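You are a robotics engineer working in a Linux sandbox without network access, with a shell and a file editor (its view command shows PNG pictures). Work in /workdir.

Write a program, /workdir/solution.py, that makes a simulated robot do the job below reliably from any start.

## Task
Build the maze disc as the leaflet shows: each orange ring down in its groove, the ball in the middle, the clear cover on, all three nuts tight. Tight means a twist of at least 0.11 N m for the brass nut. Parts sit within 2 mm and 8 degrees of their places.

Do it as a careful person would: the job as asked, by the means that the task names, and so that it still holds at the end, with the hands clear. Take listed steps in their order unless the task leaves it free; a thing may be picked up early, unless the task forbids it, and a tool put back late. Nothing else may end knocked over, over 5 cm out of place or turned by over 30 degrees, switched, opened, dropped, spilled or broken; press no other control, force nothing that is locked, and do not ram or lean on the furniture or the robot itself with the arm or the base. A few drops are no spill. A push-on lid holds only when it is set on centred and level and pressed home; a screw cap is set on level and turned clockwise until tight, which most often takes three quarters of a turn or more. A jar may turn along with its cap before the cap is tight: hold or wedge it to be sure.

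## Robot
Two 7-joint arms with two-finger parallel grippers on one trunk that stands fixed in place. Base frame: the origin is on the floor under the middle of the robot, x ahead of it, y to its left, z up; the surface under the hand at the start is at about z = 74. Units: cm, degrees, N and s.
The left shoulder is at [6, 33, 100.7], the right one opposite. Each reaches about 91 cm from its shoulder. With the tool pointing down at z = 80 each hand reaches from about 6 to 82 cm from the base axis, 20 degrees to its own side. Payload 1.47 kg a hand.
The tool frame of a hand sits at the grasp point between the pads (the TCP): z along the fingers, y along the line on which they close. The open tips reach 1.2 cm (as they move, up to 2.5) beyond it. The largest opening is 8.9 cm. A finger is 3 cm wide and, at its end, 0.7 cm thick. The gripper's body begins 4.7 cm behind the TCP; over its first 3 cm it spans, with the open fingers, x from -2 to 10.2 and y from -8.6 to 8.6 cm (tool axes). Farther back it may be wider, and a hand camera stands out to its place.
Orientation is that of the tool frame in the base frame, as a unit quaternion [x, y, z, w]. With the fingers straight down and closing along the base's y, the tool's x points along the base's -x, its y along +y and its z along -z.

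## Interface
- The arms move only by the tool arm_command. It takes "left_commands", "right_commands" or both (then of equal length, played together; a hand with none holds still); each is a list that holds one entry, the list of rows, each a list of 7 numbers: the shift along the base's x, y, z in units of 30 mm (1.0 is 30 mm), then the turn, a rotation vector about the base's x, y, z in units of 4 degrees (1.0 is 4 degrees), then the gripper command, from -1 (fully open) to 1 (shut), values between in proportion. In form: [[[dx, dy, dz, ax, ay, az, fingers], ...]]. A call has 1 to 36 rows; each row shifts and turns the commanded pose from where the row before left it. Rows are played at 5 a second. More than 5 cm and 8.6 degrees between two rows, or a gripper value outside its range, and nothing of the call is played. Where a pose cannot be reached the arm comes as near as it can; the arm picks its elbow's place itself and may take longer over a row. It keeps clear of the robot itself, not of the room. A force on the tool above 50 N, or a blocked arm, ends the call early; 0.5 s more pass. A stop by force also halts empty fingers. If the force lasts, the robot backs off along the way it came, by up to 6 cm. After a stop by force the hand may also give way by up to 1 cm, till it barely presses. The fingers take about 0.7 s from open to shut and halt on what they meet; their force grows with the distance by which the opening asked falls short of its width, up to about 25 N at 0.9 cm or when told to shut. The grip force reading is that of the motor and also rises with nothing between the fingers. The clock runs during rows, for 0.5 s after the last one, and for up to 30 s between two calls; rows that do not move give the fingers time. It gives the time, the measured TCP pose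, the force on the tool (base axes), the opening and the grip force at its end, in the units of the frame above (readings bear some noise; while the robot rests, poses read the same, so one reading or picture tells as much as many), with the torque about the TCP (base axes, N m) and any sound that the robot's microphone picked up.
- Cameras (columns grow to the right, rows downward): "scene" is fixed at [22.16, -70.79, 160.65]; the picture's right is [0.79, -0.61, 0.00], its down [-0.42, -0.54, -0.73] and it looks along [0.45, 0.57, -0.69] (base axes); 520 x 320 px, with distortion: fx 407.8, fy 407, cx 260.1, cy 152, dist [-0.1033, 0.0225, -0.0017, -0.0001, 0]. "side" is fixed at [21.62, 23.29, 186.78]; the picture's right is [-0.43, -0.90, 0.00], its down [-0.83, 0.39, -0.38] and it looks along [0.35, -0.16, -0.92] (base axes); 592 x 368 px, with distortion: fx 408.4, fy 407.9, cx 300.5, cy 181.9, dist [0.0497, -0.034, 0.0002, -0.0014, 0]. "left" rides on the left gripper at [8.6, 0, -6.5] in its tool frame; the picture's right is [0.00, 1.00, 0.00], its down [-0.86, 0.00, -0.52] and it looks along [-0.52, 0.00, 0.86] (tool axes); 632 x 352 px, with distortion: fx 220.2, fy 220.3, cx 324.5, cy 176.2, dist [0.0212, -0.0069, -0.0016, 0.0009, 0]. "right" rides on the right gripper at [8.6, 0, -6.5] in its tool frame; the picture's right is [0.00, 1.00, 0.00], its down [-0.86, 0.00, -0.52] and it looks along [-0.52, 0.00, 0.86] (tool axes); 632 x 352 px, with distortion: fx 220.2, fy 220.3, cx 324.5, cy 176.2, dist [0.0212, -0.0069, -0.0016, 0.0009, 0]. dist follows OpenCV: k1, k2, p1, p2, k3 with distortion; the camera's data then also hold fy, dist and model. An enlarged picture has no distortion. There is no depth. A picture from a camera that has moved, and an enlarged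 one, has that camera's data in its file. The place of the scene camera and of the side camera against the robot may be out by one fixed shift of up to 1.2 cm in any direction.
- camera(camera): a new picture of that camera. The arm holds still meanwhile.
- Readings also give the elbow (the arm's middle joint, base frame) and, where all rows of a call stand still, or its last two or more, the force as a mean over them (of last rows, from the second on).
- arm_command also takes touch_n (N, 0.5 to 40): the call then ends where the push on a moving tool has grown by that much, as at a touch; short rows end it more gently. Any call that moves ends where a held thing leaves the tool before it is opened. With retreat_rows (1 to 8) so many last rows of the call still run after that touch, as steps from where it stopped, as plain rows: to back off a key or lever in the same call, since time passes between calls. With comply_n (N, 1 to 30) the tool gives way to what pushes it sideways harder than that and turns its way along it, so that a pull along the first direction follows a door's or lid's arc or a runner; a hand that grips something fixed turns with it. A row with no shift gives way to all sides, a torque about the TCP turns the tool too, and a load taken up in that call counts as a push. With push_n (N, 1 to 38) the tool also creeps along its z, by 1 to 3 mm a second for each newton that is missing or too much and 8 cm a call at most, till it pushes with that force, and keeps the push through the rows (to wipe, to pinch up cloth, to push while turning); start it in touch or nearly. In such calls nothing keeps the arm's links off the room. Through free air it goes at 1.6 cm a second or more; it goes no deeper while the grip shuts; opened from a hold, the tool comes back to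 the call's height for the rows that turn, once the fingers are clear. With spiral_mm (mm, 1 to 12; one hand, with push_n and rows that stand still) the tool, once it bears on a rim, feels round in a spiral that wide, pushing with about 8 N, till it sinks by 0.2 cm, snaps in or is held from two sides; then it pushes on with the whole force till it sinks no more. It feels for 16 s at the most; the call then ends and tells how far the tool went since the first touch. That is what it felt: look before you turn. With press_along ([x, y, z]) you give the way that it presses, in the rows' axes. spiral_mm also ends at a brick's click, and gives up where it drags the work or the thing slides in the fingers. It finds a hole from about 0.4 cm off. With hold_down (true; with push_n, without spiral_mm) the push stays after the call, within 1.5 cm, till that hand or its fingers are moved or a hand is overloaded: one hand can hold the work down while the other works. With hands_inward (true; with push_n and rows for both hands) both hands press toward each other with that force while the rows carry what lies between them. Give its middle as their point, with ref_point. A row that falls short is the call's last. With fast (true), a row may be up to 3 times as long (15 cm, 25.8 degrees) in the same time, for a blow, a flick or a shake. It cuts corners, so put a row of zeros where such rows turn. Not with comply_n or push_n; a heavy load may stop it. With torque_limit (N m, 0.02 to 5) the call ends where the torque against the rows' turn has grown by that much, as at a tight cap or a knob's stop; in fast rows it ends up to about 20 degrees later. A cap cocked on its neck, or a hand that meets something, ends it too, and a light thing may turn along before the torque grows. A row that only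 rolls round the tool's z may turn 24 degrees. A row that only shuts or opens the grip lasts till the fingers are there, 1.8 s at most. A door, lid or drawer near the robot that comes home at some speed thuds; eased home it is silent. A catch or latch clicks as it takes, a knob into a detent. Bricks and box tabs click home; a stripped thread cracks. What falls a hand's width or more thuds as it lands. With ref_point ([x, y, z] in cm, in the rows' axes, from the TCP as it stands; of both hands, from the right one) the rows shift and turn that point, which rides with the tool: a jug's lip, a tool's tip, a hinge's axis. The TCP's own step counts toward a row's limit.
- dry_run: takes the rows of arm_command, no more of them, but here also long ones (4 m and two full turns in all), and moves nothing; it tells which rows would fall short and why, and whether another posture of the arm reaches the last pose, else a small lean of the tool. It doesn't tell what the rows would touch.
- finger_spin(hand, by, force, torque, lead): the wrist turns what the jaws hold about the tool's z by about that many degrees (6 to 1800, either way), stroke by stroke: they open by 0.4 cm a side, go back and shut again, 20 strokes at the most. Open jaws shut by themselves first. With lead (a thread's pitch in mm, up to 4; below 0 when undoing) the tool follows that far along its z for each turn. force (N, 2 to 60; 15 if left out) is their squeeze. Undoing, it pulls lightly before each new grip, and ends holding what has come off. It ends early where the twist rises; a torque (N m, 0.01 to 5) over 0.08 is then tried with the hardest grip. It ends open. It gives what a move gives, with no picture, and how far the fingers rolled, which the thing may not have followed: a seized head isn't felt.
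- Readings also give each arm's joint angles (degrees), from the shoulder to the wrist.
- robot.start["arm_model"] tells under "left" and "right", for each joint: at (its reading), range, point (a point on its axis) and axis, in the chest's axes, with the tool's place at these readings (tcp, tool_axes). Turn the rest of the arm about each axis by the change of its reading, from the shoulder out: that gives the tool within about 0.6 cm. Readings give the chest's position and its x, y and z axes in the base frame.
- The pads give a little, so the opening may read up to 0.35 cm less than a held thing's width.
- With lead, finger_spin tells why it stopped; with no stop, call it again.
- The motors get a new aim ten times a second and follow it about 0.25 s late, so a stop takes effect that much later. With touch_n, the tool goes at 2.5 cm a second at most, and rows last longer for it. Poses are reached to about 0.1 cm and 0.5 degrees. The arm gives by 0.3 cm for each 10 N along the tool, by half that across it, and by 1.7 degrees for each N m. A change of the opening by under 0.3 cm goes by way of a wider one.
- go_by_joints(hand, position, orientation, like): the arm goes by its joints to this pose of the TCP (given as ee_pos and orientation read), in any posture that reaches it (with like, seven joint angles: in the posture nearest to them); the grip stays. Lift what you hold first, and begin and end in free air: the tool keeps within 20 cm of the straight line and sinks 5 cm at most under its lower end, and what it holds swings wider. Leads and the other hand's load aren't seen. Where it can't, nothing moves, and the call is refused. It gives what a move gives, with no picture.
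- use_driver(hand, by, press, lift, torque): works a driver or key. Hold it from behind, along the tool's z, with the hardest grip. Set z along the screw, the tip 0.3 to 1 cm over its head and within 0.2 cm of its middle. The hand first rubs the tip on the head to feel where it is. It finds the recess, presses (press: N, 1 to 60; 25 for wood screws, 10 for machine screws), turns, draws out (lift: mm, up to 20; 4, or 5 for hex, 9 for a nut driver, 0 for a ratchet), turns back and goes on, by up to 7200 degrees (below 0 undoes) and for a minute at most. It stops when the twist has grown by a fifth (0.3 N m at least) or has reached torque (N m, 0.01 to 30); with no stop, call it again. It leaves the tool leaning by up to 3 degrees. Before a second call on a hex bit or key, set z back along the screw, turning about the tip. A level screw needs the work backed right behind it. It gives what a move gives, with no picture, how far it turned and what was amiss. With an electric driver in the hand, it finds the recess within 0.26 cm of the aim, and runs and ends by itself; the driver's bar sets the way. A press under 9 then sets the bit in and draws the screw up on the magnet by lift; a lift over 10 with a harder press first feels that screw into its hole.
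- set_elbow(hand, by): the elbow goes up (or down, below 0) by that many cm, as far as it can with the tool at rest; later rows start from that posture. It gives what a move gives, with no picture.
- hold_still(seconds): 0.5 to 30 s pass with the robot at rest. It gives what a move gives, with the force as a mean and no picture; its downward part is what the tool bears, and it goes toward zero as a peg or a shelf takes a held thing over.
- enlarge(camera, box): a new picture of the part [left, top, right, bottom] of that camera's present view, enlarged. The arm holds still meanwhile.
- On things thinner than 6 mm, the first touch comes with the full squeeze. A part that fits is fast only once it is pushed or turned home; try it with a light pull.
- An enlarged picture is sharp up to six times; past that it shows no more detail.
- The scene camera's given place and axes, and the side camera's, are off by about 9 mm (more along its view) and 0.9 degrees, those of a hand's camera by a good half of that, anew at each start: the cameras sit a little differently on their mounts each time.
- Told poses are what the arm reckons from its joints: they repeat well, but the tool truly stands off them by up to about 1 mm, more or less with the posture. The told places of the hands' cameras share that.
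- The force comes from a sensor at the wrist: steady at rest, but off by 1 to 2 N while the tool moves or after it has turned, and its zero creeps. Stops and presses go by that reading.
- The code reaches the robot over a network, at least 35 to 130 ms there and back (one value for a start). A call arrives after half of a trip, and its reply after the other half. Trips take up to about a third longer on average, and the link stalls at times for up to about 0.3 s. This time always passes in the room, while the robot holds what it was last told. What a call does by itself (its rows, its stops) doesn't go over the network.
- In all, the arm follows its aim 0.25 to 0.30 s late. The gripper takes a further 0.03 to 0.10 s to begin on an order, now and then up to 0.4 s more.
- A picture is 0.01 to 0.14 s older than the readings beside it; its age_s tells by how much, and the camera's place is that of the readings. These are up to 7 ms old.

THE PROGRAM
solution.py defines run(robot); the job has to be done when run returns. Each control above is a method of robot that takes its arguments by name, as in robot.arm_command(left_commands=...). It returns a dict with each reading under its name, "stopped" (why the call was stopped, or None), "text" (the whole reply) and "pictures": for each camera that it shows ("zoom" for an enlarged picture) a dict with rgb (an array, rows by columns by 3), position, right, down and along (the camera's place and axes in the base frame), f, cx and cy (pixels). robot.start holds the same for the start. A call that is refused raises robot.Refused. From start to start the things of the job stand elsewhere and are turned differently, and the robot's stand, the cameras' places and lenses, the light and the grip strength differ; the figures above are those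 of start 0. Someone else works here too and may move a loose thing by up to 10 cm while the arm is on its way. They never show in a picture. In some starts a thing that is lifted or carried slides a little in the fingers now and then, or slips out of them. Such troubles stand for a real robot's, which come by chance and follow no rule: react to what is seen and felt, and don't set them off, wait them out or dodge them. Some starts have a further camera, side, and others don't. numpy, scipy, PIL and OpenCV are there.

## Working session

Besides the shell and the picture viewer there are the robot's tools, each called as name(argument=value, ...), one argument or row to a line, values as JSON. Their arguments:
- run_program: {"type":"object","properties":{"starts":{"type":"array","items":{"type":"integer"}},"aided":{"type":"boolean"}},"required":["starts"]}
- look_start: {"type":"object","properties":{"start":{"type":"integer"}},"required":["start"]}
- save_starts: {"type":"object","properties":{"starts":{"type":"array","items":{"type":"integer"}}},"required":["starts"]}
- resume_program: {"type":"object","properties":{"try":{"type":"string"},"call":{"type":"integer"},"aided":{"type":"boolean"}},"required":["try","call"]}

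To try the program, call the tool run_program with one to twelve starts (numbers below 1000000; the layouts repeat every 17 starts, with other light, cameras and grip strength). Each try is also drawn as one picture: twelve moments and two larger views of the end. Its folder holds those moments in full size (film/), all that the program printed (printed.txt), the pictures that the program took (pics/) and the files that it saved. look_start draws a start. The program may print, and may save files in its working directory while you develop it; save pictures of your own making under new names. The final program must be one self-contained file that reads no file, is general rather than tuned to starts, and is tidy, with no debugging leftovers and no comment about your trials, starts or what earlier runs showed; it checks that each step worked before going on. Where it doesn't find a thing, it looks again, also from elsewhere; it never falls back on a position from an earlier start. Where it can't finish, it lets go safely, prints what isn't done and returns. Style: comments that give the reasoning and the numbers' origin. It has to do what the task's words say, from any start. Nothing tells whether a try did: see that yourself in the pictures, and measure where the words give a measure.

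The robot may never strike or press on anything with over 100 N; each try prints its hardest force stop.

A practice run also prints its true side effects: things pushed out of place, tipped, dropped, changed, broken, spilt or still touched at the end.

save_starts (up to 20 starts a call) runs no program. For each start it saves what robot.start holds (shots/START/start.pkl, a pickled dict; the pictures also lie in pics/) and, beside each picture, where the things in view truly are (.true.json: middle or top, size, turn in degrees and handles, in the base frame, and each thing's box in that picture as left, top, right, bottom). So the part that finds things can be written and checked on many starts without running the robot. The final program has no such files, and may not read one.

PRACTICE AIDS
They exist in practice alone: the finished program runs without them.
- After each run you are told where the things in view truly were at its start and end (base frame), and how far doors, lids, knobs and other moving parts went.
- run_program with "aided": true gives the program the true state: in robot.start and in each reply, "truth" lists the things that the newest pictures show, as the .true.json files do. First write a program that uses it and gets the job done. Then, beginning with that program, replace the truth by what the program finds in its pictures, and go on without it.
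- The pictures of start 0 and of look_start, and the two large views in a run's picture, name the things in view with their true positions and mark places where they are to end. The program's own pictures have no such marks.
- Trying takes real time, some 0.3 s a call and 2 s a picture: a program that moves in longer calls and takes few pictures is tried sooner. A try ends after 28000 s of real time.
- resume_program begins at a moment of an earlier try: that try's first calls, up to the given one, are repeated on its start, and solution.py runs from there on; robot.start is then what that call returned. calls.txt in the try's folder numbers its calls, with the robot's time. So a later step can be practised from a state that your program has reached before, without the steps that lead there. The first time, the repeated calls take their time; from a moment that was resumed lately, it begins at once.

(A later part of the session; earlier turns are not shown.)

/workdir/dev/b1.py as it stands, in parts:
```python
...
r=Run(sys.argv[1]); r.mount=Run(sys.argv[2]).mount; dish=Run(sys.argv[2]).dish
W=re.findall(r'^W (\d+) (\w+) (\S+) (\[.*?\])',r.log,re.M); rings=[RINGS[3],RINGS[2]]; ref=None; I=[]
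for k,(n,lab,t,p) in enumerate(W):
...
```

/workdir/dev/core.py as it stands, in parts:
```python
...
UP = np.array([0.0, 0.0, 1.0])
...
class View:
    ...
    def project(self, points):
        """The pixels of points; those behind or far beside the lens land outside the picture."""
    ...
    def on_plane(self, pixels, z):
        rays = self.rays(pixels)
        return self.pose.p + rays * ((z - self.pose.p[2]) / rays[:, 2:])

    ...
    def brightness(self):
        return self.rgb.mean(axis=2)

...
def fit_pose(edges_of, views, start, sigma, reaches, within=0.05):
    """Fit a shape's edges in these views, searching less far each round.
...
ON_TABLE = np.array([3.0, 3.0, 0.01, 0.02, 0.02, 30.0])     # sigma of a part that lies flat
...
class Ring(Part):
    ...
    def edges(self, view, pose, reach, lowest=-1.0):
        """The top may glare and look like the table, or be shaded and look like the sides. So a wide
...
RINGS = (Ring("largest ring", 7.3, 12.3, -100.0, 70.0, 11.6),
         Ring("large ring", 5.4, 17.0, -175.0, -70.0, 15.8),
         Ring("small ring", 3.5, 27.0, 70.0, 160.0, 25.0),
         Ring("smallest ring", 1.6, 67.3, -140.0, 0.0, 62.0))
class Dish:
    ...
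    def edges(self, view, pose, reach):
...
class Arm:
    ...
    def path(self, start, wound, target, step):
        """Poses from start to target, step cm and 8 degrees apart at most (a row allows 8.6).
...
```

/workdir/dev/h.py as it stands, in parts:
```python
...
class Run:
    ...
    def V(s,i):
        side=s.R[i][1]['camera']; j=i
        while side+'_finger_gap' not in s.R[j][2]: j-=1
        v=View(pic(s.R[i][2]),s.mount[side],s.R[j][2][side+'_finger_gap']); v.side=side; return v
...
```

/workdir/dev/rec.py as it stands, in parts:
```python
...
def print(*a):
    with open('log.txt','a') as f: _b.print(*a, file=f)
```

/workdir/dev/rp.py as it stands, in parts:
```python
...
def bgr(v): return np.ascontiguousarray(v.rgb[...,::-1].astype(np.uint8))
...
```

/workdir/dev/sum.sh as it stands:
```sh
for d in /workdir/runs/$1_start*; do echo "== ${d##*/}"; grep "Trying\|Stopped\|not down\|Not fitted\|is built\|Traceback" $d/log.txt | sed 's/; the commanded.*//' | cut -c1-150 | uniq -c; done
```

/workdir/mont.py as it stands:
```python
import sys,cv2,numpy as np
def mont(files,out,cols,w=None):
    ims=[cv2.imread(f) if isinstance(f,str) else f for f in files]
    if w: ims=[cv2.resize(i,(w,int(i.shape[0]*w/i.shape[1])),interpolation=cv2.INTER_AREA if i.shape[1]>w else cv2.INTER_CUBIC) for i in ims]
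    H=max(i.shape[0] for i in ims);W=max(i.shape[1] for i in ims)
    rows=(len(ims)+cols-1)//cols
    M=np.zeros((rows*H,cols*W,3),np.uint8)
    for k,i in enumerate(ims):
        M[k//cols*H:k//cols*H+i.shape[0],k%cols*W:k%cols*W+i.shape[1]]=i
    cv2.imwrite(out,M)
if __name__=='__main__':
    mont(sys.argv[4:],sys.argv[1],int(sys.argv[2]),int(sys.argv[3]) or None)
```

run_program(
  starts=[106,107,108,109,110,111,112,113,114,115,116,117],
)

```text
start 106: the program ran to its end; ended at 1583 s after 644 calls; force stops 0; side effects: none; picture: runs/039_start106/film.png
truly, at the start (base frame, cm): smallest maze ring middle [65.2, -31.5, 74.9], turned -142.0 degrees; small maze ring middle [89.2, 35.3, 74.9], turned -16.0 degrees; large maze ring middle [85.2, -29.0, 74.9], turned 136.0 degrees; largest maze ring middle [49.3, -28.8, 74.9], turned -62.0 degrees; clear cover middle [47.7, 24.4, 76.0], turned 1.0 degrees; brass nut middle [64.7, 16.8, 74.7], turned -70.0 degrees; brass nut middle [70.5, 20.2, 74.7], turned -43.0 degrees; brass nut middle [62.8, 35.9, 74.7], turned -88.0 degrees; cover rest middle [55.7, 25.6, 74.6], turned -88.0 degrees; maze dish middle [60.5, 2.0, 76.4], turned -90.0 degrees
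truly, at the end (base frame, cm): smallest maze ring middle [60.0, 1.9, 76.0], turned -90.0 degrees; small maze ring middle [60.4, 1.9, 76.0], turned -91.0 degrees; large maze ring middle [60.5, 2.4, 76.0], turned -90.0 degrees; largest maze ring middle [60.6, 2.0, 76.0], turned -91.0 degrees; steel ball middle [60.4, 2.1, 75.9], turned 180.0 degrees; clear cover middle [60.3, 2.1, 77.9], turned 30.0 degrees; brass nut middle [69.9, 2.0, 78.0], turned -111.0 degrees; brass nut middle [55.7, -6.1, 78.0], turned -49.0 degrees; brass nut middle [55.8, 10.2, 78.0], turned -156.0 degrees; tower pole middle [55.0, 70.0, 76.9], turned -90.0 degrees; lamp module middle [56.0, 60.0, 76.1], turned -90.0 degrees; lamp module middle [67.0, 59.0, 76.1], turned -90.0 degrees; tower lid middle [67.0, 69.5, 74.8], turned -90.0 degrees

start 107: the program ran to its end; ended at 1327 s after 541 calls; force stops 0; side effects: none; picture: runs/039_start107/film.png
truly, at the start (base frame, cm): smallest maze ring middle [54.4, -19.6, 74.9], turned -78.0 degrees; small maze ring middle [83.2, 46.4, 74.9], turned 179.0 degrees; large maze ring middle [70.2, -26.5, 74.9], turned -82.0 degrees; largest maze ring middle [43.3, -7.2, 74.9], turned -90.0 degrees; steel ball middle [73.9, 16.4, 74.6], turned 1.0 degrees; clear cover middle [46.4, 39.1, 75.8], turned 49.0 degrees; brass nut middle [71.2, 27.6, 74.7], turned -13.0 degrees; brass nut middle [72.2, 35.6, 74.7], turned -33.0 degrees; brass nut middle [67.8, 41.5, 74.7], turned -38.0 degrees; cover rest middle [56.1, 39.8, 74.6], turned -82.0 degrees; maze dish middle [60.5, 12.0, 76.4], turned -90.0 degrees; ball holder middle [73.5, -4.0, 74.6], turned -90.0 degrees
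truly, at the end (base frame, cm): smallest maze ring middle [60.0, 11.9, 76.0], turned -90.0 degrees; small maze ring middle [60.5, 11.9, 76.0], turned -90.0 degrees; large maze ring middle [60.5, 12.4, 76.0], turned -90.0 degrees; largest maze ring middle [60.6, 12.1, 76.0], turned -90.0 degrees; steel ball middle [60.6, 12.1, 75.9], turned -60.0 degrees; clear cover middle [60.4, 12.2, 77.9], turned 30.0 degrees; brass nut middle [55.8, 3.9, 78.0], turned -137.0 degrees; brass nut middle [70.0, 12.0, 78.0], turned -13.0 degrees; brass nut middle [55.8, 20.3, 78.0], turned -99.0 degrees; lamp module middle [56.0, 70.0, 76.1], turned -90.0 degrees; tower pole middle [55.0, 80.0, 76.9], turned -90.0 degrees; lamp module middle [67.0, 69.0, 76.1], turned -90.0 degrees; cover rest middle [56.1, 39.8, 74.6], turned -82.0 degrees; tower lid middle [67.0, 79.5, 74.8], turned -90.0 degrees

start 108: the program ran to its end; ended at 1505 s after 614 calls; force stops 0; side effects: none; picture: runs/039_start108/film.png
truly, at the start (base frame, cm): smallest maze ring middle [55.5, -28.6, 74.9], turned 71.0 degrees; small maze ring middle [85.8, 57.8, 74.9], turned -109.0 degrees; large maze ring middle [73.5, -18.6, 74.9], turned -1.0 degrees; largest maze ring middle [43.7, -9.1, 74.9], turned 168.0 degrees; steel ball middle [55.5, -1.0, 74.6], turned 166.0 degrees; clear cover middle [50.5, 36.7, 75.8], turned -92.0 degrees; brass nut middle [75.5, 30.8, 74.7], turned -119.0 degrees; brass nut middle [70.5, 40.6, 74.7], turned 5.0 degrees; brass nut middle [80.6, 35.7, 74.7], turned -62.0 degrees; cover rest middle [60.0, 33.9, 74.6], turned -106.0 degrees; maze dish middle [60.5, 12.0, 76.4], turned -90.0 degrees; ball holder middle [73.5, -4.0, 74.6],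 turned -90.0 degrees
truly, at the end (base frame, cm): smallest maze ring middle [60.0, 12.0, 76.0], turned -92.0 degrees; small maze ring middle [60.5, 12.0, 76.0], turned -91.0 degrees; large maze ring middle [60.5, 12.5, 76.0], turned -91.0 degrees; largest maze ring middle [60.6, 12.1, 76.0], turned -90.0 degrees; steel ball middle [60.5, 12.2, 75.9], turned -104.0 degrees; clear cover middle [60.4, 12.1, 77.9], turned -91.0 degrees; brass nut middle [55.7, 4.0, 78.0], turned 146.0 degrees; brass nut middle [55.9, 20.3, 78.0], turned -37.0 degrees; brass nut middle [69.9, 12.0, 78.0], turned -131.0 degrees; lamp module middle [56.0, 70.0, 76.1], turned -90.0 degrees; tower pole middle [55.0, 80.0, 76.9], turned -90.0 degrees; lamp module middle [67.0, 69.0, 76.1], turned -90.0 degrees; tower lid middle [67.0, 79.5, 74.8], turned -90.0 degrees

start 109: the program ran to its end; ended at 1367 s after 567 calls; force stops 0; side effects: none; picture: runs/039_start109/film.png
truly, at the start (base frame, cm): smallest maze ring middle [42.3, -28.7, 74.9], turned 6.0 degrees; small maze ring middle [84.1, 58.2, 74.9], turned -87.0 degrees; large maze ring middle [80.0, -24.3, 74.9], turned -95.0 degrees; largest maze ring middle [49.5, -11.7, 74.9], turned 141.0 degrees; steel ball middle [75.1, 19.1, 74.6], turned -61.0 degrees; clear cover middle [48.3, 42.7, 76.1], turned 139.0 degrees; brass nut middle [45.6, 9.3, 74.7], turned -38.0 degrees; brass nut middle [75.1, 37.9, 74.7], turned -145.0 degrees; brass nut middle [67.4, 37.0, 74.7], turned 104.0 degrees; maze dish middle [60.5, 12.0, 76.4], turned -90.0 degrees; cover rest middle [52.8, 35.2, 74.6], turned -99.0 degrees; ball holder middle [73.5, -4.0, 74.6], turned -90.0 degrees
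truly, at the end (base frame, cm): smallest maze ring middle [60.0, 11.8, 76.0], turned -91.0 degrees; small maze ring middle [60.5, 11.8, 76.0], turned -91.0 degrees; large maze ring middle [60.5, 12.4, 76.0], turned -91.0 degrees; largest maze ring middle [60.6, 12.0, 76.0], turned -91.0 degrees; steel ball middle [60.6, 12.1, 75.9], turned -31.0 degrees; clear cover middle [60.4, 11.9, 77.9], turned 150.0 degrees; brass nut middle [69.9, 11.9, 78.0], turned -107.0 degrees; brass nut middle [55.8, 20.2, 78.0], turned 118.0 degrees; brass nut middle [55.7, 3.8, 78.0], turned 4.0 degrees; lamp module middle [56.0, 70.0, 76.1], turned -90.0 degrees; tower pole middle [55.0, 80.0, 76.9], turned -90.0 degrees; lamp module middle [67.0, 69.0, 76.1], turned -90.0 degrees; tower lid middle [67.0, 79.5, 74.8], turned -90.0 degrees; cover rest middle [52.9, 35.2, 74.6], turned -99.0 degrees

start 110: the program ran to its end; ended at 1536 s after 618 calls; force stops 0; side effects: none; picture: runs/039_start110/film.png
truly, at the start (base frame, cm): smallest maze ring middle [60.3, -30.2, 74.9], turned -53.0 degrees; small maze ring middle [74.4, 47.8, 74.9], turned 94.0 degrees; large maze ring middle [84.0, -25.2, 74.9], turned -157.0 degrees; largest maze ring middle [56.3, -11.2, 74.9], turned -74.0 degrees; steel ball middle [68.2, -9.3, 74.6], turned -169.0 degrees; clear cover middle [54.4, 42.8, 76.1], turned 21.0 degrees; brass nut middle [70.6, 36.5, 74.7], turned -110.0 degrees; brass nut middle [83.0, 50.0, 74.7], turned -147.0 degrees; brass nut middle [76.1, 37.7, 74.7], turned -153.0 degrees; lamp module middle [61.0, 75.0, 76.1], turned -90.0 degrees; cover rest middle [56.4, 45.1, 74.6], turned -64.0 degrees
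truly, at the end (base frame, cm): smallest maze ring middle [65.0, 16.8, 76.0], turned -88.0 degrees; small maze ring middle [65.5, 16.9, 76.0], turned -89.0 degrees; large maze ring middle [65.5, 17.4, 76.0], turned -91.0 degrees; largest maze ring middle [65.6, 17.0, 76.0], turned -91.0 degrees; steel ball middle [65.5, 17.2, 75.9], turned -140.0 degrees; clear cover middle [65.4, 17.1, 77.9], turned 30.0 degrees; brass nut middle [74.9, 16.9, 78.0], turned -121.0 degrees; brass nut middle [60.8, 25.2, 78.0], turned 177.0 degrees; brass nut middle [60.7, 8.9, 78.0], turned 110.0 degrees; lamp module middle [61.0, 75.0, 76.1], turned -90.0 degrees; cover rest middle [56.4, 45.1, 74.6], turned -64.0 degrees; tower pole middle [60.0, 85.0, 76.9], turned -90.0 degrees; lamp module middle [72.0, 74.0, 76.1], turned -90.0 degrees; peg carrier middle [45.5, -100.0, 78.5], turned -90.0 degrees; carrier rest middle [45.5, -100.0, 74.6], turned -90.0 degrees

start 111: the program ran to its end; ended at 1398 s after 582 calls; force stops 0; side effects: none; picture: runs/039_start111/film.png
truly, at the start (base frame, cm): smallest maze ring middle [54.2, -32.8, 74.9], turned -61.0 degrees; small maze ring middle [73.9, 52.1, 74.9], turned -117.0 degrees; large maze ring middle [75.6, -23.3, 74.9], turned -89.0 degrees; largest maze ring middle [50.7, -13.3, 74.9], turned -63.0 degrees; steel ball middle [55.1, -25.9, 74.6], turned -139.0 degrees; clear cover middle [44.3, 37.7, 76.1], turned 8.0 degrees; brass nut middle [63.4, 26.3, 74.7], turned -69.0 degrees; brass nut middle [44.9, 12.2, 74.7], turned -64.0 degrees; brass nut middle [76.7, 38.0, 74.7], turned 109.0 degrees; maze dish middle [60.5, 12.0, 76.4], turned -90.0 degrees; cover rest middle [48.9, 37.3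, 74.6], turned -89.0 degrees; ball holder middle [73.5, -4.0, 74.6], turned -90.0 degrees; leaflet middle [89.5, 9.7, 87.3], turned -91.0 degrees
truly, at the end (base frame, cm): smallest maze ring middle [60.0, 11.8, 76.0], turned -90.0 degrees; small maze ring middle [60.5, 11.9, 76.0], turned -91.0 degrees; large maze ring middle [60.4, 12.4, 76.0], turned -91.0 degrees; largest maze ring middle [60.6, 12.0, 76.0], turned -91.0 degrees; steel ball middle [60.5, 12.1, 75.9], turned -110.0 degrees; clear cover middle [60.3, 12.0, 77.9], turned 29.0 degrees; brass nut middle [55.8, 20.3, 78.0], turned -162.0 degrees; brass nut middle [69.9, 11.9, 78.0], turned -105.0 degrees; brass nut middle [55.6, 3.9, 78.0], turned 71.0 degrees; lamp module middle [56.0, 70.0, 76.1], turned -90.0 degrees; tower pole middle [55.0, 80.0, 76.9], turned -90.0 degrees; lamp module middle [67.0, 69.0, 76.1], turned -90.0 degrees; cover rest middle [48.9, 37.3, 74.6], turned -89.0 degrees

start 112: the program ran to its end; ended at 1181 s after 466 calls; force stops 0; side effects: none; picture: runs/039_start112/film.png
truly, at the start (base frame, cm): smallest maze ring middle [70.1, -35.2, 74.9], turned 165.0 degrees; small maze ring middle [79.2, 47.1, 74.9], turned 25.0 degrees; large maze ring middle [56.2, -42.0, 74.9], turned -117.0 degrees; largest maze ring middle [58.6, -20.7, 74.9], turned -55.0 degrees; steel ball middle [74.2, -24.2, 74.6], turned 126.0 degrees; clear cover middle [55.8, 28.7, 76.1], turned 105.0 degrees; brass nut middle [75.4, 31.9, 74.7], turned -153.0 degrees; brass nut middle [72.3, 16.2, 74.7], turned -54.0 degrees; brass nut middle [43.6, 11.1, 74.7], turned -20.0 degrees; maze dish middle [60.5, 2.0, 76.4], turned -90.0 degrees; cover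 rest middle [60.6, 23.9, 74.6], turned -94.0 degrees
truly, at the end (base frame, cm): smallest maze ring middle [47.2, -11.7, 75.7], turned -53.0 degrees; small maze ring middle [60.6, 1.9, 76.0], turned -91.0 degrees; large maze ring middle [60.5, 2.4, 76.0], turned -91.0 degrees; largest maze ring middle [60.7, 2.1, 76.0], turned -90.0 degrees; clear cover middle [55.8, 28.7, 76.1], turned 105.0 degrees; brass nut middle [75.4, 31.9, 74.7], turned -153.0 degrees; brass nut middle [72.3, 16.2, 74.7], turned -54.0 degrees; brass nut middle [43.6, 11.1, 74.7], turned -20.0 degrees; tower pole middle [55.0, 70.0, 76.9], turned -90.0 degrees; lamp module middle [56.0, 60.0, 76.1], turned -90.0 degrees; lamp module middle [67.0, 59.0, 76.1], turned -90.0 degrees; tower lid middle [67.0, 69.5, 74.8], turned -90.0 degrees

start 113: the program ran to its end; ended at 1553 s after 685 calls; force stops 0; side effects: none; picture: runs/039_start113/film.png
truly, at the start (base frame, cm): smallest maze ring middle [52.6, -41.7, 74.9], turned -169.0 degrees; small maze ring middle [72.8, 36.6, 74.9], turned 8.0 degrees; large maze ring middle [73.5, -40.2, 74.9], turned -66.0 degrees; largest maze ring middle [54.0, -21.5, 74.9], turned -158.0 degrees; steel ball middle [49.3, -35.3, 74.6], turned 41.0 degrees; clear cover middle [51.0, 32.3, 75.9], turned -16.0 degrees; brass nut middle [74.2, 12.1, 74.7], turned 137.0 degrees; brass nut middle [72.3, 18.4, 74.7], turned -124.0 degrees; brass nut middle [84.2, 32.1, 74.7], turned -164.0 degrees; maze dish middle [60.5, 2.0, 76.4], turned -90.0 degrees; cover rest middle [58.3, 26.5, 74.6], turned -115.0 degrees; ball holder middle [73.5, -14.0, 74.6], turned -90.0 degrees
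truly, at the end (base frame, cm): smallest maze ring middle [60.0, 1.9, 76.0], turned -90.0 degrees; small maze ring middle [60.5, 1.9, 76.0], turned -89.0 degrees; large maze ring middle [60.5, 2.4, 76.0], turned -90.0 degrees; largest maze ring middle [60.6, 2.0, 76.0], turned -90.0 degrees; steel ball middle [60.5, 2.0, 75.9], turned 11.0 degrees; clear cover middle [60.6, 2.1, 77.9], turned -90.0 degrees; brass nut middle [55.8, -6.2, 78.0], turned 101.0 degrees; brass nut middle [55.7, 10.2, 78.0], turned -130.0 degrees; brass nut middle [69.9, 2.1, 78.0], turned 96.0 degrees; tower pole middle [55.0, 70.0, 76.9], turned -90.0 degrees; lamp module middle [56.0, 60.0, 76.1], turned -90.0 degrees; lamp module middle [67.0, 59.0, 76.1], turned -90.0 degrees; tower lid middle [67.0, 69.5, 74.8], turned -90.0 degrees

start 114: the program ran to its end; ended at 1391 s after 583 calls; force stops 0; side effects: none; picture: runs/039_start114/film.png
truly, at the start (base frame, cm): smallest maze ring middle [52.3, -31.2, 74.9], turned -123.0 degrees; small maze ring middle [88.1, 51.4, 74.9], turned 107.0 degrees; large maze ring middle [68.2, -33.6, 74.9], turned -111.0 degrees; largest maze ring middle [50.8, -11.9, 74.9], turned -44.0 degrees; steel ball middle [74.3, 16.4, 74.6], turned -57.0 degrees; clear cover middle [52.7, 49.0, 75.8], turned 97.0 degrees; brass nut middle [75.8, 26.3, 74.7], turned 28.0 degrees; brass nut middle [75.1, 37.6, 74.7], turned 138.0 degrees; brass nut middle [67.1, 27.4, 74.7], turned -121.0 degrees; lamp module middle [56.0, 70.0, 76.1], turned -90.0 degrees; tower pole middle [55.0, 80.0, 76.9], turned -90.0 degrees; cover rest middle [54.7, 38.8, 74.6], turned -84.0 degrees; lamp module middle [67.0, 69.0, 76.1], turned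 -90.0 degrees
truly, at the end (base frame, cm): smallest maze ring middle [60.0, 11.9, 76.0], turned -90.0 degrees; small maze ring middle [60.5, 11.9, 76.0], turned -91.0 degrees; large maze ring middle [60.5, 12.4, 76.0], turned -91.0 degrees; largest maze ring middle [60.6, 12.0, 76.0], turned -91.0 degrees; steel ball middle [60.5, 12.1, 75.9], turned -119.0 degrees; clear cover middle [60.4, 12.2, 77.9], turned 29.0 degrees; brass nut middle [55.9, 20.3, 78.0], turned 85.0 degrees; brass nut middle [69.9, 11.8, 78.0], turned 64.0 degrees; brass nut middle [55.5, 4.0, 78.0], turned 143.0 degrees; lamp module middle [56.0, 70.0, 76.1], turned -90.0 degrees; tower pole middle [55.0, 80.0, 76.9], turned -90.0 degrees; lamp module middle [67.0, 69.0, 76.1], turned -90.0 degrees; cover rest middle [54.7, 38.8, 74.6], turned -84.0 degrees; tower lid middle [67.0, 79.5, 74.8], turned -90.0 degrees

start 115: the program ran to its end; ended at 1416 s after 605 calls; force stops 0; side effects: none; picture: runs/039_start115/film.png
truly, at the start (base frame, cm): smallest maze ring middle [56.5, -24.8, 74.9], turned -141.0 degrees; small maze ring middle [73.6, 61.4, 74.9], turned -100.0 degrees; large maze ring middle [74.5, -21.5, 74.9], turned 127.0 degrees; largest maze ring middle [48.0, -4.3, 74.9], turned -66.0 degrees; steel ball middle [62.7, -3.8, 74.6], turned 163.0 degrees; clear cover middle [55.0, 48.9, 76.1], turned 17.0 degrees; brass nut middle [66.1, 7.0, 74.7], turned 86.0 degrees; brass nut middle [74.7, 16.7, 74.7], turned 123.0 degrees; brass nut middle [76.0, 34.6, 74.7], turned -78.0 degrees; maze dish middle [60.5, 22.0, 76.4], turned -90.0 degrees; cover rest middle [58.3, 42.4, 74.6], turned -106.0 degrees
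truly, at the end (base frame, cm): smallest maze ring middle [60.0, 21.9, 76.0], turned -90.0 degrees; small maze ring middle [60.5, 21.9, 76.0], turned -90.0 degrees; large maze ring middle [60.5, 22.4, 76.0], turned -91.0 degrees; largest maze ring middle [60.6, 22.0, 76.0], turned -90.0 degrees; steel ball middle [60.5, 22.1, 75.9], turned -138.0 degrees; clear cover middle [60.4, 22.1, 77.9], turned 30.0 degrees; brass nut middle [69.9, 22.0, 78.0], turned 106.0 degrees; brass nut middle [55.8, 30.2, 78.0], turned 148.0 degrees; brass nut middle [55.7, 13.9, 78.0], turned -173.0 degrees; lamp module middle [56.0, 80.0, 76.1], turned -90.0 degrees; peg carrier middle [40.5, -95.0, 78.5], turned -90.0 degrees; lamp module middle [67.0, 79.0, 76.1], turned -90.0 degrees; cover rest middle [58.3, 42.4, 74.6], turned -106.0 degrees; carrier rest middle [40.5, -95.0, 74.6], turned -90.0 degrees; pallet plate middle [55.5, -95.0, 76.7], turned -90.0 degrees; tower lid middle [67.0, 89.5, 74.8], turned -90.0 degrees

start 116: the program ran to its end; ended at 1422 s after 600 calls; force stops 0; side effects: none; picture: runs/039_start116/film.png
truly, at the start (base frame, cm): smallest maze ring middle [46.4, -18.0, 74.9], turned -30.0 degrees; small maze ring middle [78.1, 60.8, 74.9], turned 103.0 degrees; large maze ring middle [81.3, -21.1, 74.9], turned 73.0 degrees; largest maze ring middle [59.0, -0.9, 74.9], turned 89.0 degrees; steel ball middle [68.4, -23.6, 74.6], turned 9.0 degrees; clear cover middle [55.4, 54.8, 75.6], turned -110.0 degrees; brass nut middle [75.2, 35.0, 74.7], turned 32.0 degrees; brass nut middle [66.5, 38.0, 74.7], turned 137.0 degrees; brass nut middle [72.3, 40.5, 74.7], turned 146.0 degrees; maze dish middle [60.5, 22.0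, 76.4], turned -90.0 degrees; cover rest middle [55.4, 40.7, 74.6], turned -77.0 degrees; ball holder middle [73.5, 6.0, 74.6], turned -90.0 degrees
truly, at the end (base frame, cm): smallest maze ring middle [60.0, 21.9, 76.0], turned -89.0 degrees; small maze ring middle [60.5, 21.9, 76.0], turned -89.0 degrees; large maze ring middle [60.4, 22.4, 76.0], turned -90.0 degrees; largest maze ring middle [60.6, 22.1, 76.0], turned -90.0 degrees; steel ball middle [60.5, 22.1, 75.9], turned 71.0 degrees; clear cover middle [60.4, 22.0, 77.9], turned -89.0 degrees; brass nut middle [55.6, 30.2, 78.0], turned -31.0 degrees; brass nut middle [55.8, 13.8, 78.0], turned 49.0 degrees; lamp module middle [56.0, 80.0, 76.1], turned -90.0 degrees; tower pole middle [55.0, 90.0, 76.9], turned -90.0 degrees; peg carrier middle [40.5, -95.0, 78.5], turned -90.0 degrees; cover rest middle [55.4, 40.7, 74.6], turned -77.0 degrees; lamp module middle [67.0, 79.0, 76.1], turned -90.0 degrees; carrier rest middle [40.5, -95.0, 74.6], turned -90.0 degrees; pallet plate middle [55.5, -95.0, 76.7], turned -90.0 degrees; tower lid middle [67.0, 89.5, 74.8], turned -90.0 degrees

start 117: the program ran to its end; ended at 1531 s after 675 calls; force stops 0; side effects: none; picture: runs/039_start117/film.png
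truly, at the start (base frame, cm): smallest maze ring middle [46.4, -34.5, 74.9], turned 141.0 degrees; small maze ring middle [85.5, 38.1, 74.9], turned -20.0 degrees; large maze ring middle [73.0, -31.1, 74.9], turned 0.0 degrees; largest maze ring middle [54.4, -11.5, 74.9], turned -129.0 degrees; steel ball middle [73.8, -11.6, 74.6], turned -123.0 degrees; clear cover middle [51.3, 39.7, 76.1], turned -28.0 degrees; brass nut middle [44.1, 14.4, 74.7], turned 172.0 degrees; brass nut middle [71.0, 24.3, 74.7], turned -1.0 degrees; brass nut middle [75.4, 27.4, 74.7], turned -72.0 degrees; lamp module middle [56.0, 70.0, 76.1], turned -90.0 degrees; tower pole middle [55.0, 80.0, 76.9], turned -90.0 degrees; lamp module middle [67.0, 69.0, 76.1], turned -90.0 degrees; tower lid middle [67.0, 79.5, 74.8], turned -90.0 degrees; cover rest middle [57.7, 38.8, 74.6], turned -112.0 degrees
truly, at the end (base frame, cm): smallest maze ring middle [60.0, 11.9, 76.0], turned -90.0 degrees; small maze ring middle [60.5, 11.9, 76.0], turned -91.0 degrees; large maze ring middle [60.5, 12.4, 76.0], turned -91.0 degrees; largest maze ring middle [60.6, 12.1, 76.0], turned -91.0 degrees; steel ball middle [60.5, 12.1, 75.9], turned -93.0 degrees; clear cover middle [60.5, 12.1, 77.9], turned -91.0 degrees; brass nut middle [69.9, 12.0, 78.0], turned 104.0 degrees; brass nut middle [55.8, 20.3, 78.0], turned -124.0 degrees; brass nut middle [55.7, 3.9, 78.0], turned -77.0 degrees; lamp module middle [56.0, 70.0, 76.1], turned -90.0 degrees; lamp module middle [67.0, 69.0, 76.1], turned -90.0 degrees; cover rest middle [57.7, 38.8, 74.6], turned -113.0 degrees
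```

```bash
cd /workdir/dev && ./sum.sh 039
```

```text
bash: ./sum.sh: Permission denied
```

```bash
cd /workdir/dev && cat > b5.py <<'E'
import sys
from h import *
res={}
for d in sorted(glob.glob(f'/workdir/runs/{sys.argv[1]}_start*')):
    r=Run(os.path.basename(d)); dish=r.dish; c=dish.p+0.4*UP
    W=re.findall(r'^W (\d+) (\w+) ',r.log,re.M); M=re.findall(r'METHOD (\w)',r.log) or ['-']*3
    if not W: continue
    prev=None; out=[]; last=None
    for k,(n,lab) in enumerate(W):
        v=r.V(int(n))
        pose,sh=fit_pose(lambda view,pose,reach: RINGS[2].edges(view,pose,reach,lowest=1.7),[v],dish@RINGS[2].seats[0],ON_TABLE/10,(.16,.16,.12,.08))
        L=cv2.GaussianBlur(v.brightness(),(0,0),1.0); L=cv2.morphologyEx(L,cv2.MORPH_TOPHAT,np.ones((13,13)))
        u=v.project(c) if last is None else v.project(last); yy,xx=np.indices(L.shape); m=np.hypot(xx-u[0],yy-u[1])<(25 if last is None else 9)
        top=(L*m).max(); L=np.maximum(L*m-0.5*top,0); px=np.array([(L*xx).sum(),(L*yy).sum()])/L.sum()
        last=v.on_plane([px],c[2]+.4)[0]; rel=(last-pose.p)[:2]*10
        if prev is not None: out.append(f'{M[k-1]} {rel-prev}'); res.setdefault(M[k-1],[]).append(rel-prev)
        else: first=rel
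        prev=rel
    print(r.start,'drop',re.findall(r'    ball \[([^\]]*)\]',r.log),*out,'total',rel-first,int(top))
for m,x in res.items(): print(m,len(x),np.mean(x,0),np.std(x,0))
E
python3 b5.py 039 2>&1 | cut -c1-190
```

```text
106 drop ['-0.9 -0.6  0. '] F [ 2.6  -1.17] B [ 0.56 -0.21] A [-0.18 -0.07] total [ 2.98 -1.45] 137
107 drop [' 0.6 -0.3  0. '] B [-0.25  0.2 ] A [-0.2   0.13] F [-0.7   0.63] total [-1.15  0.96] 126
108 drop ['-0.6 -0.   0. '] F [-0.37  0.68] B [ 0.3  -0.61] A [-0.45  0.24] total [-0.52  0.31] 137
109 drop [' 0.3 -0.6  0. '] F [-0.25  0.38] B [ 0.18 -0.35] A [0.22 1.2 ] total [0.15 1.23] 111
110 drop ['-0.6  0.3  0. '] A [-1.54 -0.43] F [-0.53 -0.36] B [-0.17 -0.09] total [-2.24 -0.88] 15
111 drop ['0. 0. 0.'] F [-0.68 -0.4 ] B [-0.18 -0.3 ] A [-0.21 -0.15] total [-1.07 -0.85] 12
113 drop ['-0.9 -0.9  0. ', '-0.6 -0.6  0. '] A [ 0.38 -0.  ] F [-0.36 -0.05] B [0.08 0.16] total [0.09 0.1 ] 147
114 drop ['-0.3  0.3  0. '] B [-0.06  0.37] A [0.06 0.15] F [-0.05  0.05] total [-0.06  0.57] 69
115 drop ['0.3 0.  0. '] B [-0.31  0.52] A [-0.29  0.37] F [-0.64  0.36] total [-1.23  1.24] 15
116 drop ['0.  0.6 0. '] A [1.47 0.03] F [ 0.13 -0.37] B [-0.08  0.79] total [1.52 0.44] 19
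117 drop ['-0.3  0.   0. '] B [-0.24  0.13] A [-0.23 -0.16] F [0.17 0.9 ] total [-0.31  0.87] 127
F 11 [-0.06  0.06] [0.89 0.58]
B 11 [-0.02  0.05] [0.26 0.4 ]
A 11 [-0.09  0.12] [0.68 0.4 ]
```

```bash
cd /workdir/dev && bash sum.sh 039; python3 - <<'E'
from h import *
I=[]
for s in (106,110,116,107,113,109):
    r=Run(f'039_start{s}'); W=re.findall(r'^W (\d+) (\w+) ',r.log,re.M)
    for n in (W[0][0],W[-1][0]):
        v=r.V(int(n)); im=bgr(v); h,w=im.shape[:2]; I.append(cv2.resize(im[h//2-90:h//2+90,w//2-120:w//2+120],None,fx=1.3,fy=1.3))
cv2.imwrite('o.png',np.vstack([np.hstack(I[k:k+4]) for k in (0,4,8)]))
E
```

```text
== 039_start106
      1 Trying again: the fingers did not close on the largest ring.
      1 The maze disc is built and its nuts are tight.
== 039_start107
      1 The maze disc is built and its nuts are tight.
== 039_start108
      1 Trying again: the fingers met something on their way to the largest ring.
      1 The maze disc is built and its nuts are tight.
== 039_start109
      1 The maze disc is built and its nuts are tight.
== 039_start110
      1 Trying again: the fingers met something on their way to the large ring.
      1 The maze disc is built and its nuts are tight.
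== 039_start111
      1 Trying again: the fingers did not close on the largest ring.
      1 Trying again: the left hand did not get to its aim (stopped in row 15 (left hand): the held thing left the tool
      1 Trying again: the right hand did not get to its aim (stopped in row 12 (right hand): the held thing left the tool
      1 The maze disc is built and its nuts are tight.
== 039_start112
      1 Trying again: the left hand did not get to its aim (stopped in row 1 (left hand): the held thing left the tool
      1 Trying again: the smallest ring does not drop into its groove.
      1 Trying again: it is unclear how the smallest ring sits in the fingers.
      1 Trying again: the left hand did not get to its aim (stopped in row 9 (left hand): the held thing left the tool
      1 Stopped: the smallest ring is nowhere to be seen.
      1 Not fitted: smallest ring, ball, cover, nut 1, nut 2, nut 3.
== 039_start113
      1 Trying again: the ball is not in the middle.
      1 The maze disc is built and its nuts are tight.
== 039_start114
      1 The maze disc is built and its nuts are tight.
== 039_start115
      1 Trying again: the small ring cannot be put in as it is held.
      1 The maze disc is built and its nuts are tight.
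== 039_start116
      1 The maze disc is built and its nuts are tight.
== 039_start117
      1 Trying again: the fingers did not close on the largest ring.
      1 Trying again: no hand can get at the ball.
      1 The maze disc is built and its nuts are tight.
```

View /workdir/dev/o.png

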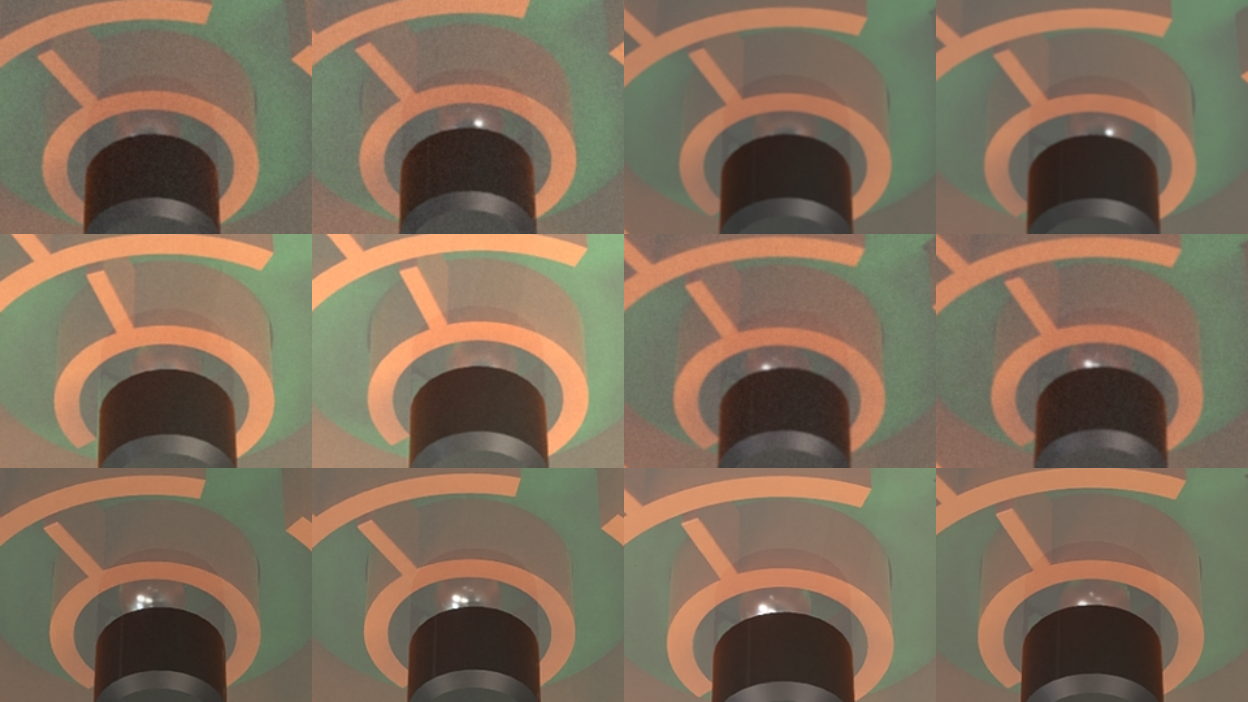

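```bash
cd /workdir/dev && grep -n "FITTED small" ../runs/039_start112/log.txt; awk '/FITTED small ring/{f=1} f' ../runs/039_start112/log.txt | grep -v "settle\|      " | cut -c1-210 | head -70
```

```text
141:FITTED small ring t=357.3
FITTED small ring t=357.3
  take smallest ring right at [ 70.13 -35.71  77.83] lean 0 winding 252 slack 8.3 t=371.6
    look (array([ 70.17, -35.67,  73.98]), np.float64(-104.3), np.float64(0.0), array([0.36, 0.44, 0.1 ])) [ 17.5  45.  -28.5  79.1  22.4  61.4  60.2]
    grip False 3.6 3.6 27.9 [ 0.37  0.1  -0.09]
  put down smallest ring [44.48 -7.95 73.96] -69
  take smallest ring left at [44.48 -7.95 77.83] lean 0 winding 178 slack 16.3 t=401.9
    look (array([44.55, -7.89, 73.98]), np.float64(-69.2), np.float64(0.0), array([0.67, 0.66, 0.12])) [ 18.9  30.1  31.9 104.  -19.8  51.6  11. ]
    grip False 3.55 3.6 27.8 [ 0.38 -0.47  0.31]
Trying again: the left hand did not get to its aim (stopped in row 1 (left hand): the held thing left the tool; the commanded pose is now the measured one).
    identify smallest ring [ 47.82 -13.05  73.96] None
    identify smallest ring [57.27  0.45 73.96] None
    identify smallest ring [ 47.74 -13.1   73.96] (array([ 47.75, -13.05,  73.96]), np.float64(131.5), np.float64(0.0))
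  take smallest ring left at [ 47.75 -13.05  77.83] lean 0 winding 209 slack 10.3 t=479.4
    look None [ 29.   39.6  24.6  86.6 -18.6  57.7  40.3]
    identify smallest ring [ 47.75 -13.05  73.96] None
    identify smallest ring [59.6  -3.45 73.96] None
    identify smallest ring [ 47.89 -13.1   73.96] None
    identify smallest ring [57.19  0.4  73.96] None
    identify smallest ring [59.84  9.25 73.96] None
    identify smallest ring [60.74  7.15 73.96] None
    identify smallest ring [57.19  6.7  73.96] None
    identify smallest ring [ 47.79 -13.4   73.96] (array([ 47.81, -13.19,  73.96]), np.float64(131.6), np.float64(0.0))
  take smallest ring left at [ 47.81 -13.18  77.83] lean 0 winding 39 slack 10.2 t=661.5
    look (array([ 47.72, -13.12,  73.94]), np.float64(131.3), np.float64(0.0), array([-0.95,  0.67, -0.17])) [  43.9   37.3    5.3   86.7   -3.9   56.1 -138. ]
    grip False 3.52 3.6 27.9 [-0.15  0.32 -0.19]
    gauge [-0.34 -0.35 -1.1 ] [-0.59  0.21 -0.  ]
    confirm 1.0 0.5886725318930311
    dish [-0.63  0.37  0.04  0.    0.01 -0.11] 1.0
    touch [ 0.47  0.56  2.42 -0.18  0.16  0.2 ] [-0.3, 0.3, 0.6]
    circle 0.05 None [ 1.05 -0.57 -0.58] [-0.3, 0.0, 4.4]
    circle 0.1 None [ 0.87 -1.09 -0.78] [-0.5, 0.6, 4.2]
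    circle 0.15 None [ 1.21 -0.71 -0.68] [0.7, 0.1, 3.3]
    circle 0.2 None [ 1.05 -0.36 -0.78] [0.5, 0.0, 2.8]
Trying again: the smallest ring does not drop into its groove.
  put down smallest ring [ 47.72 -13.12  73.96] 131
  take smallest ring left at [ 47.72 -13.12  77.83] lean 0 winding 209 slack 10.3 t=732.4
    look (array([ 47.82, -12.93,  73.95]), np.float64(130.8), np.float64(0.0), array([ 1.02,  1.9 , -0.15])) [ 63.6  38.9 -20.5  86.6  15.4  57.1  20.4]
    grip False 3.6 3.6 27.7 [-0.03  0.11 -0.59]
    gauge [ 0.63  0.1  -1.26] [ 0.05 -0.67  0.81]
    confirm 0.6111111111111112 0.5871465552583447
    gauge [ 0.18 -0.3  -1.59] [  0.22  -0.88 -10.92]
    confirm 0.5806451612903226 1.0580248447375464
    gauge [ 0.17 -0.29 -1.57] [  0.13  -0.86 -10.96]
    confirm 0.5901639344262295 0.9546105572245918
    gauge [ 0.22 -0.27 -1.62] [  0.19  -0.91 -10.99]
    confirm 0.532258064516129 0.45842354711983513
Trying again: it is unclear how the smallest ring sits in the fingers.
  put down smallest ring [ 47.82 -12.93  73.96] 131
  take smallest ring left at [ 47.82 -12.93  77.83] lean 0 winding 38 slack 10.3 t=805.2
    look (array([ 47.76, -12.82,  73.94]), np.float64(129.5), np.float64(0.0), array([-0.61,  1.11, -0.24])) [  38.1   37.7   12.1   86.8   -8.7   56.7 -136.5]
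    grip False 3.52 3.6 27.9 [ 0.17  0.33 -0.29]
    gauge [-0.64 -0.39 -1.31] [-0.14  0.53  0.09]
Trying again: the left hand did not get to its aim (stopped in row 9 (left hand): the held thing left the tool; the commanded pose is now the measured one).
    identify smallest ring [67.6   2.87 73.96] None
    identify smallest ring [57.1   0.32 73.96] None
    identify smallest ring [57.28  0.44 73.96] None
    identify smallest ring [65.98  3.89 73.96] None
    identify smallest ring [59.93  9.29 73.96] None
    identify smallest ring [58.58  7.19 73.96] None
    identify smallest ring [57.28  6.74 73.96] None
    identify smallest ring [58.93  5.54 73.96] None
    identify smallest ring [ 46.23 -12.01  73.96] None
    identify smallest ring [59.13  8.84 73.96] None
    identify smallest ring [86.88 14.24 73.96] None
    identify smallest ring [86.73 11.69 73.96] None
    identify smallest ring [87.48 22.04 73.96] None
    identify smallest ring [62.78  8.29 75.46] None
    identify smallest ring [58.68 -2.41 76.96] None
    identify smallest ring [62.68  7.99 76.21] None
    identify smallest ring [58.88 -2.21 77.71] None
```

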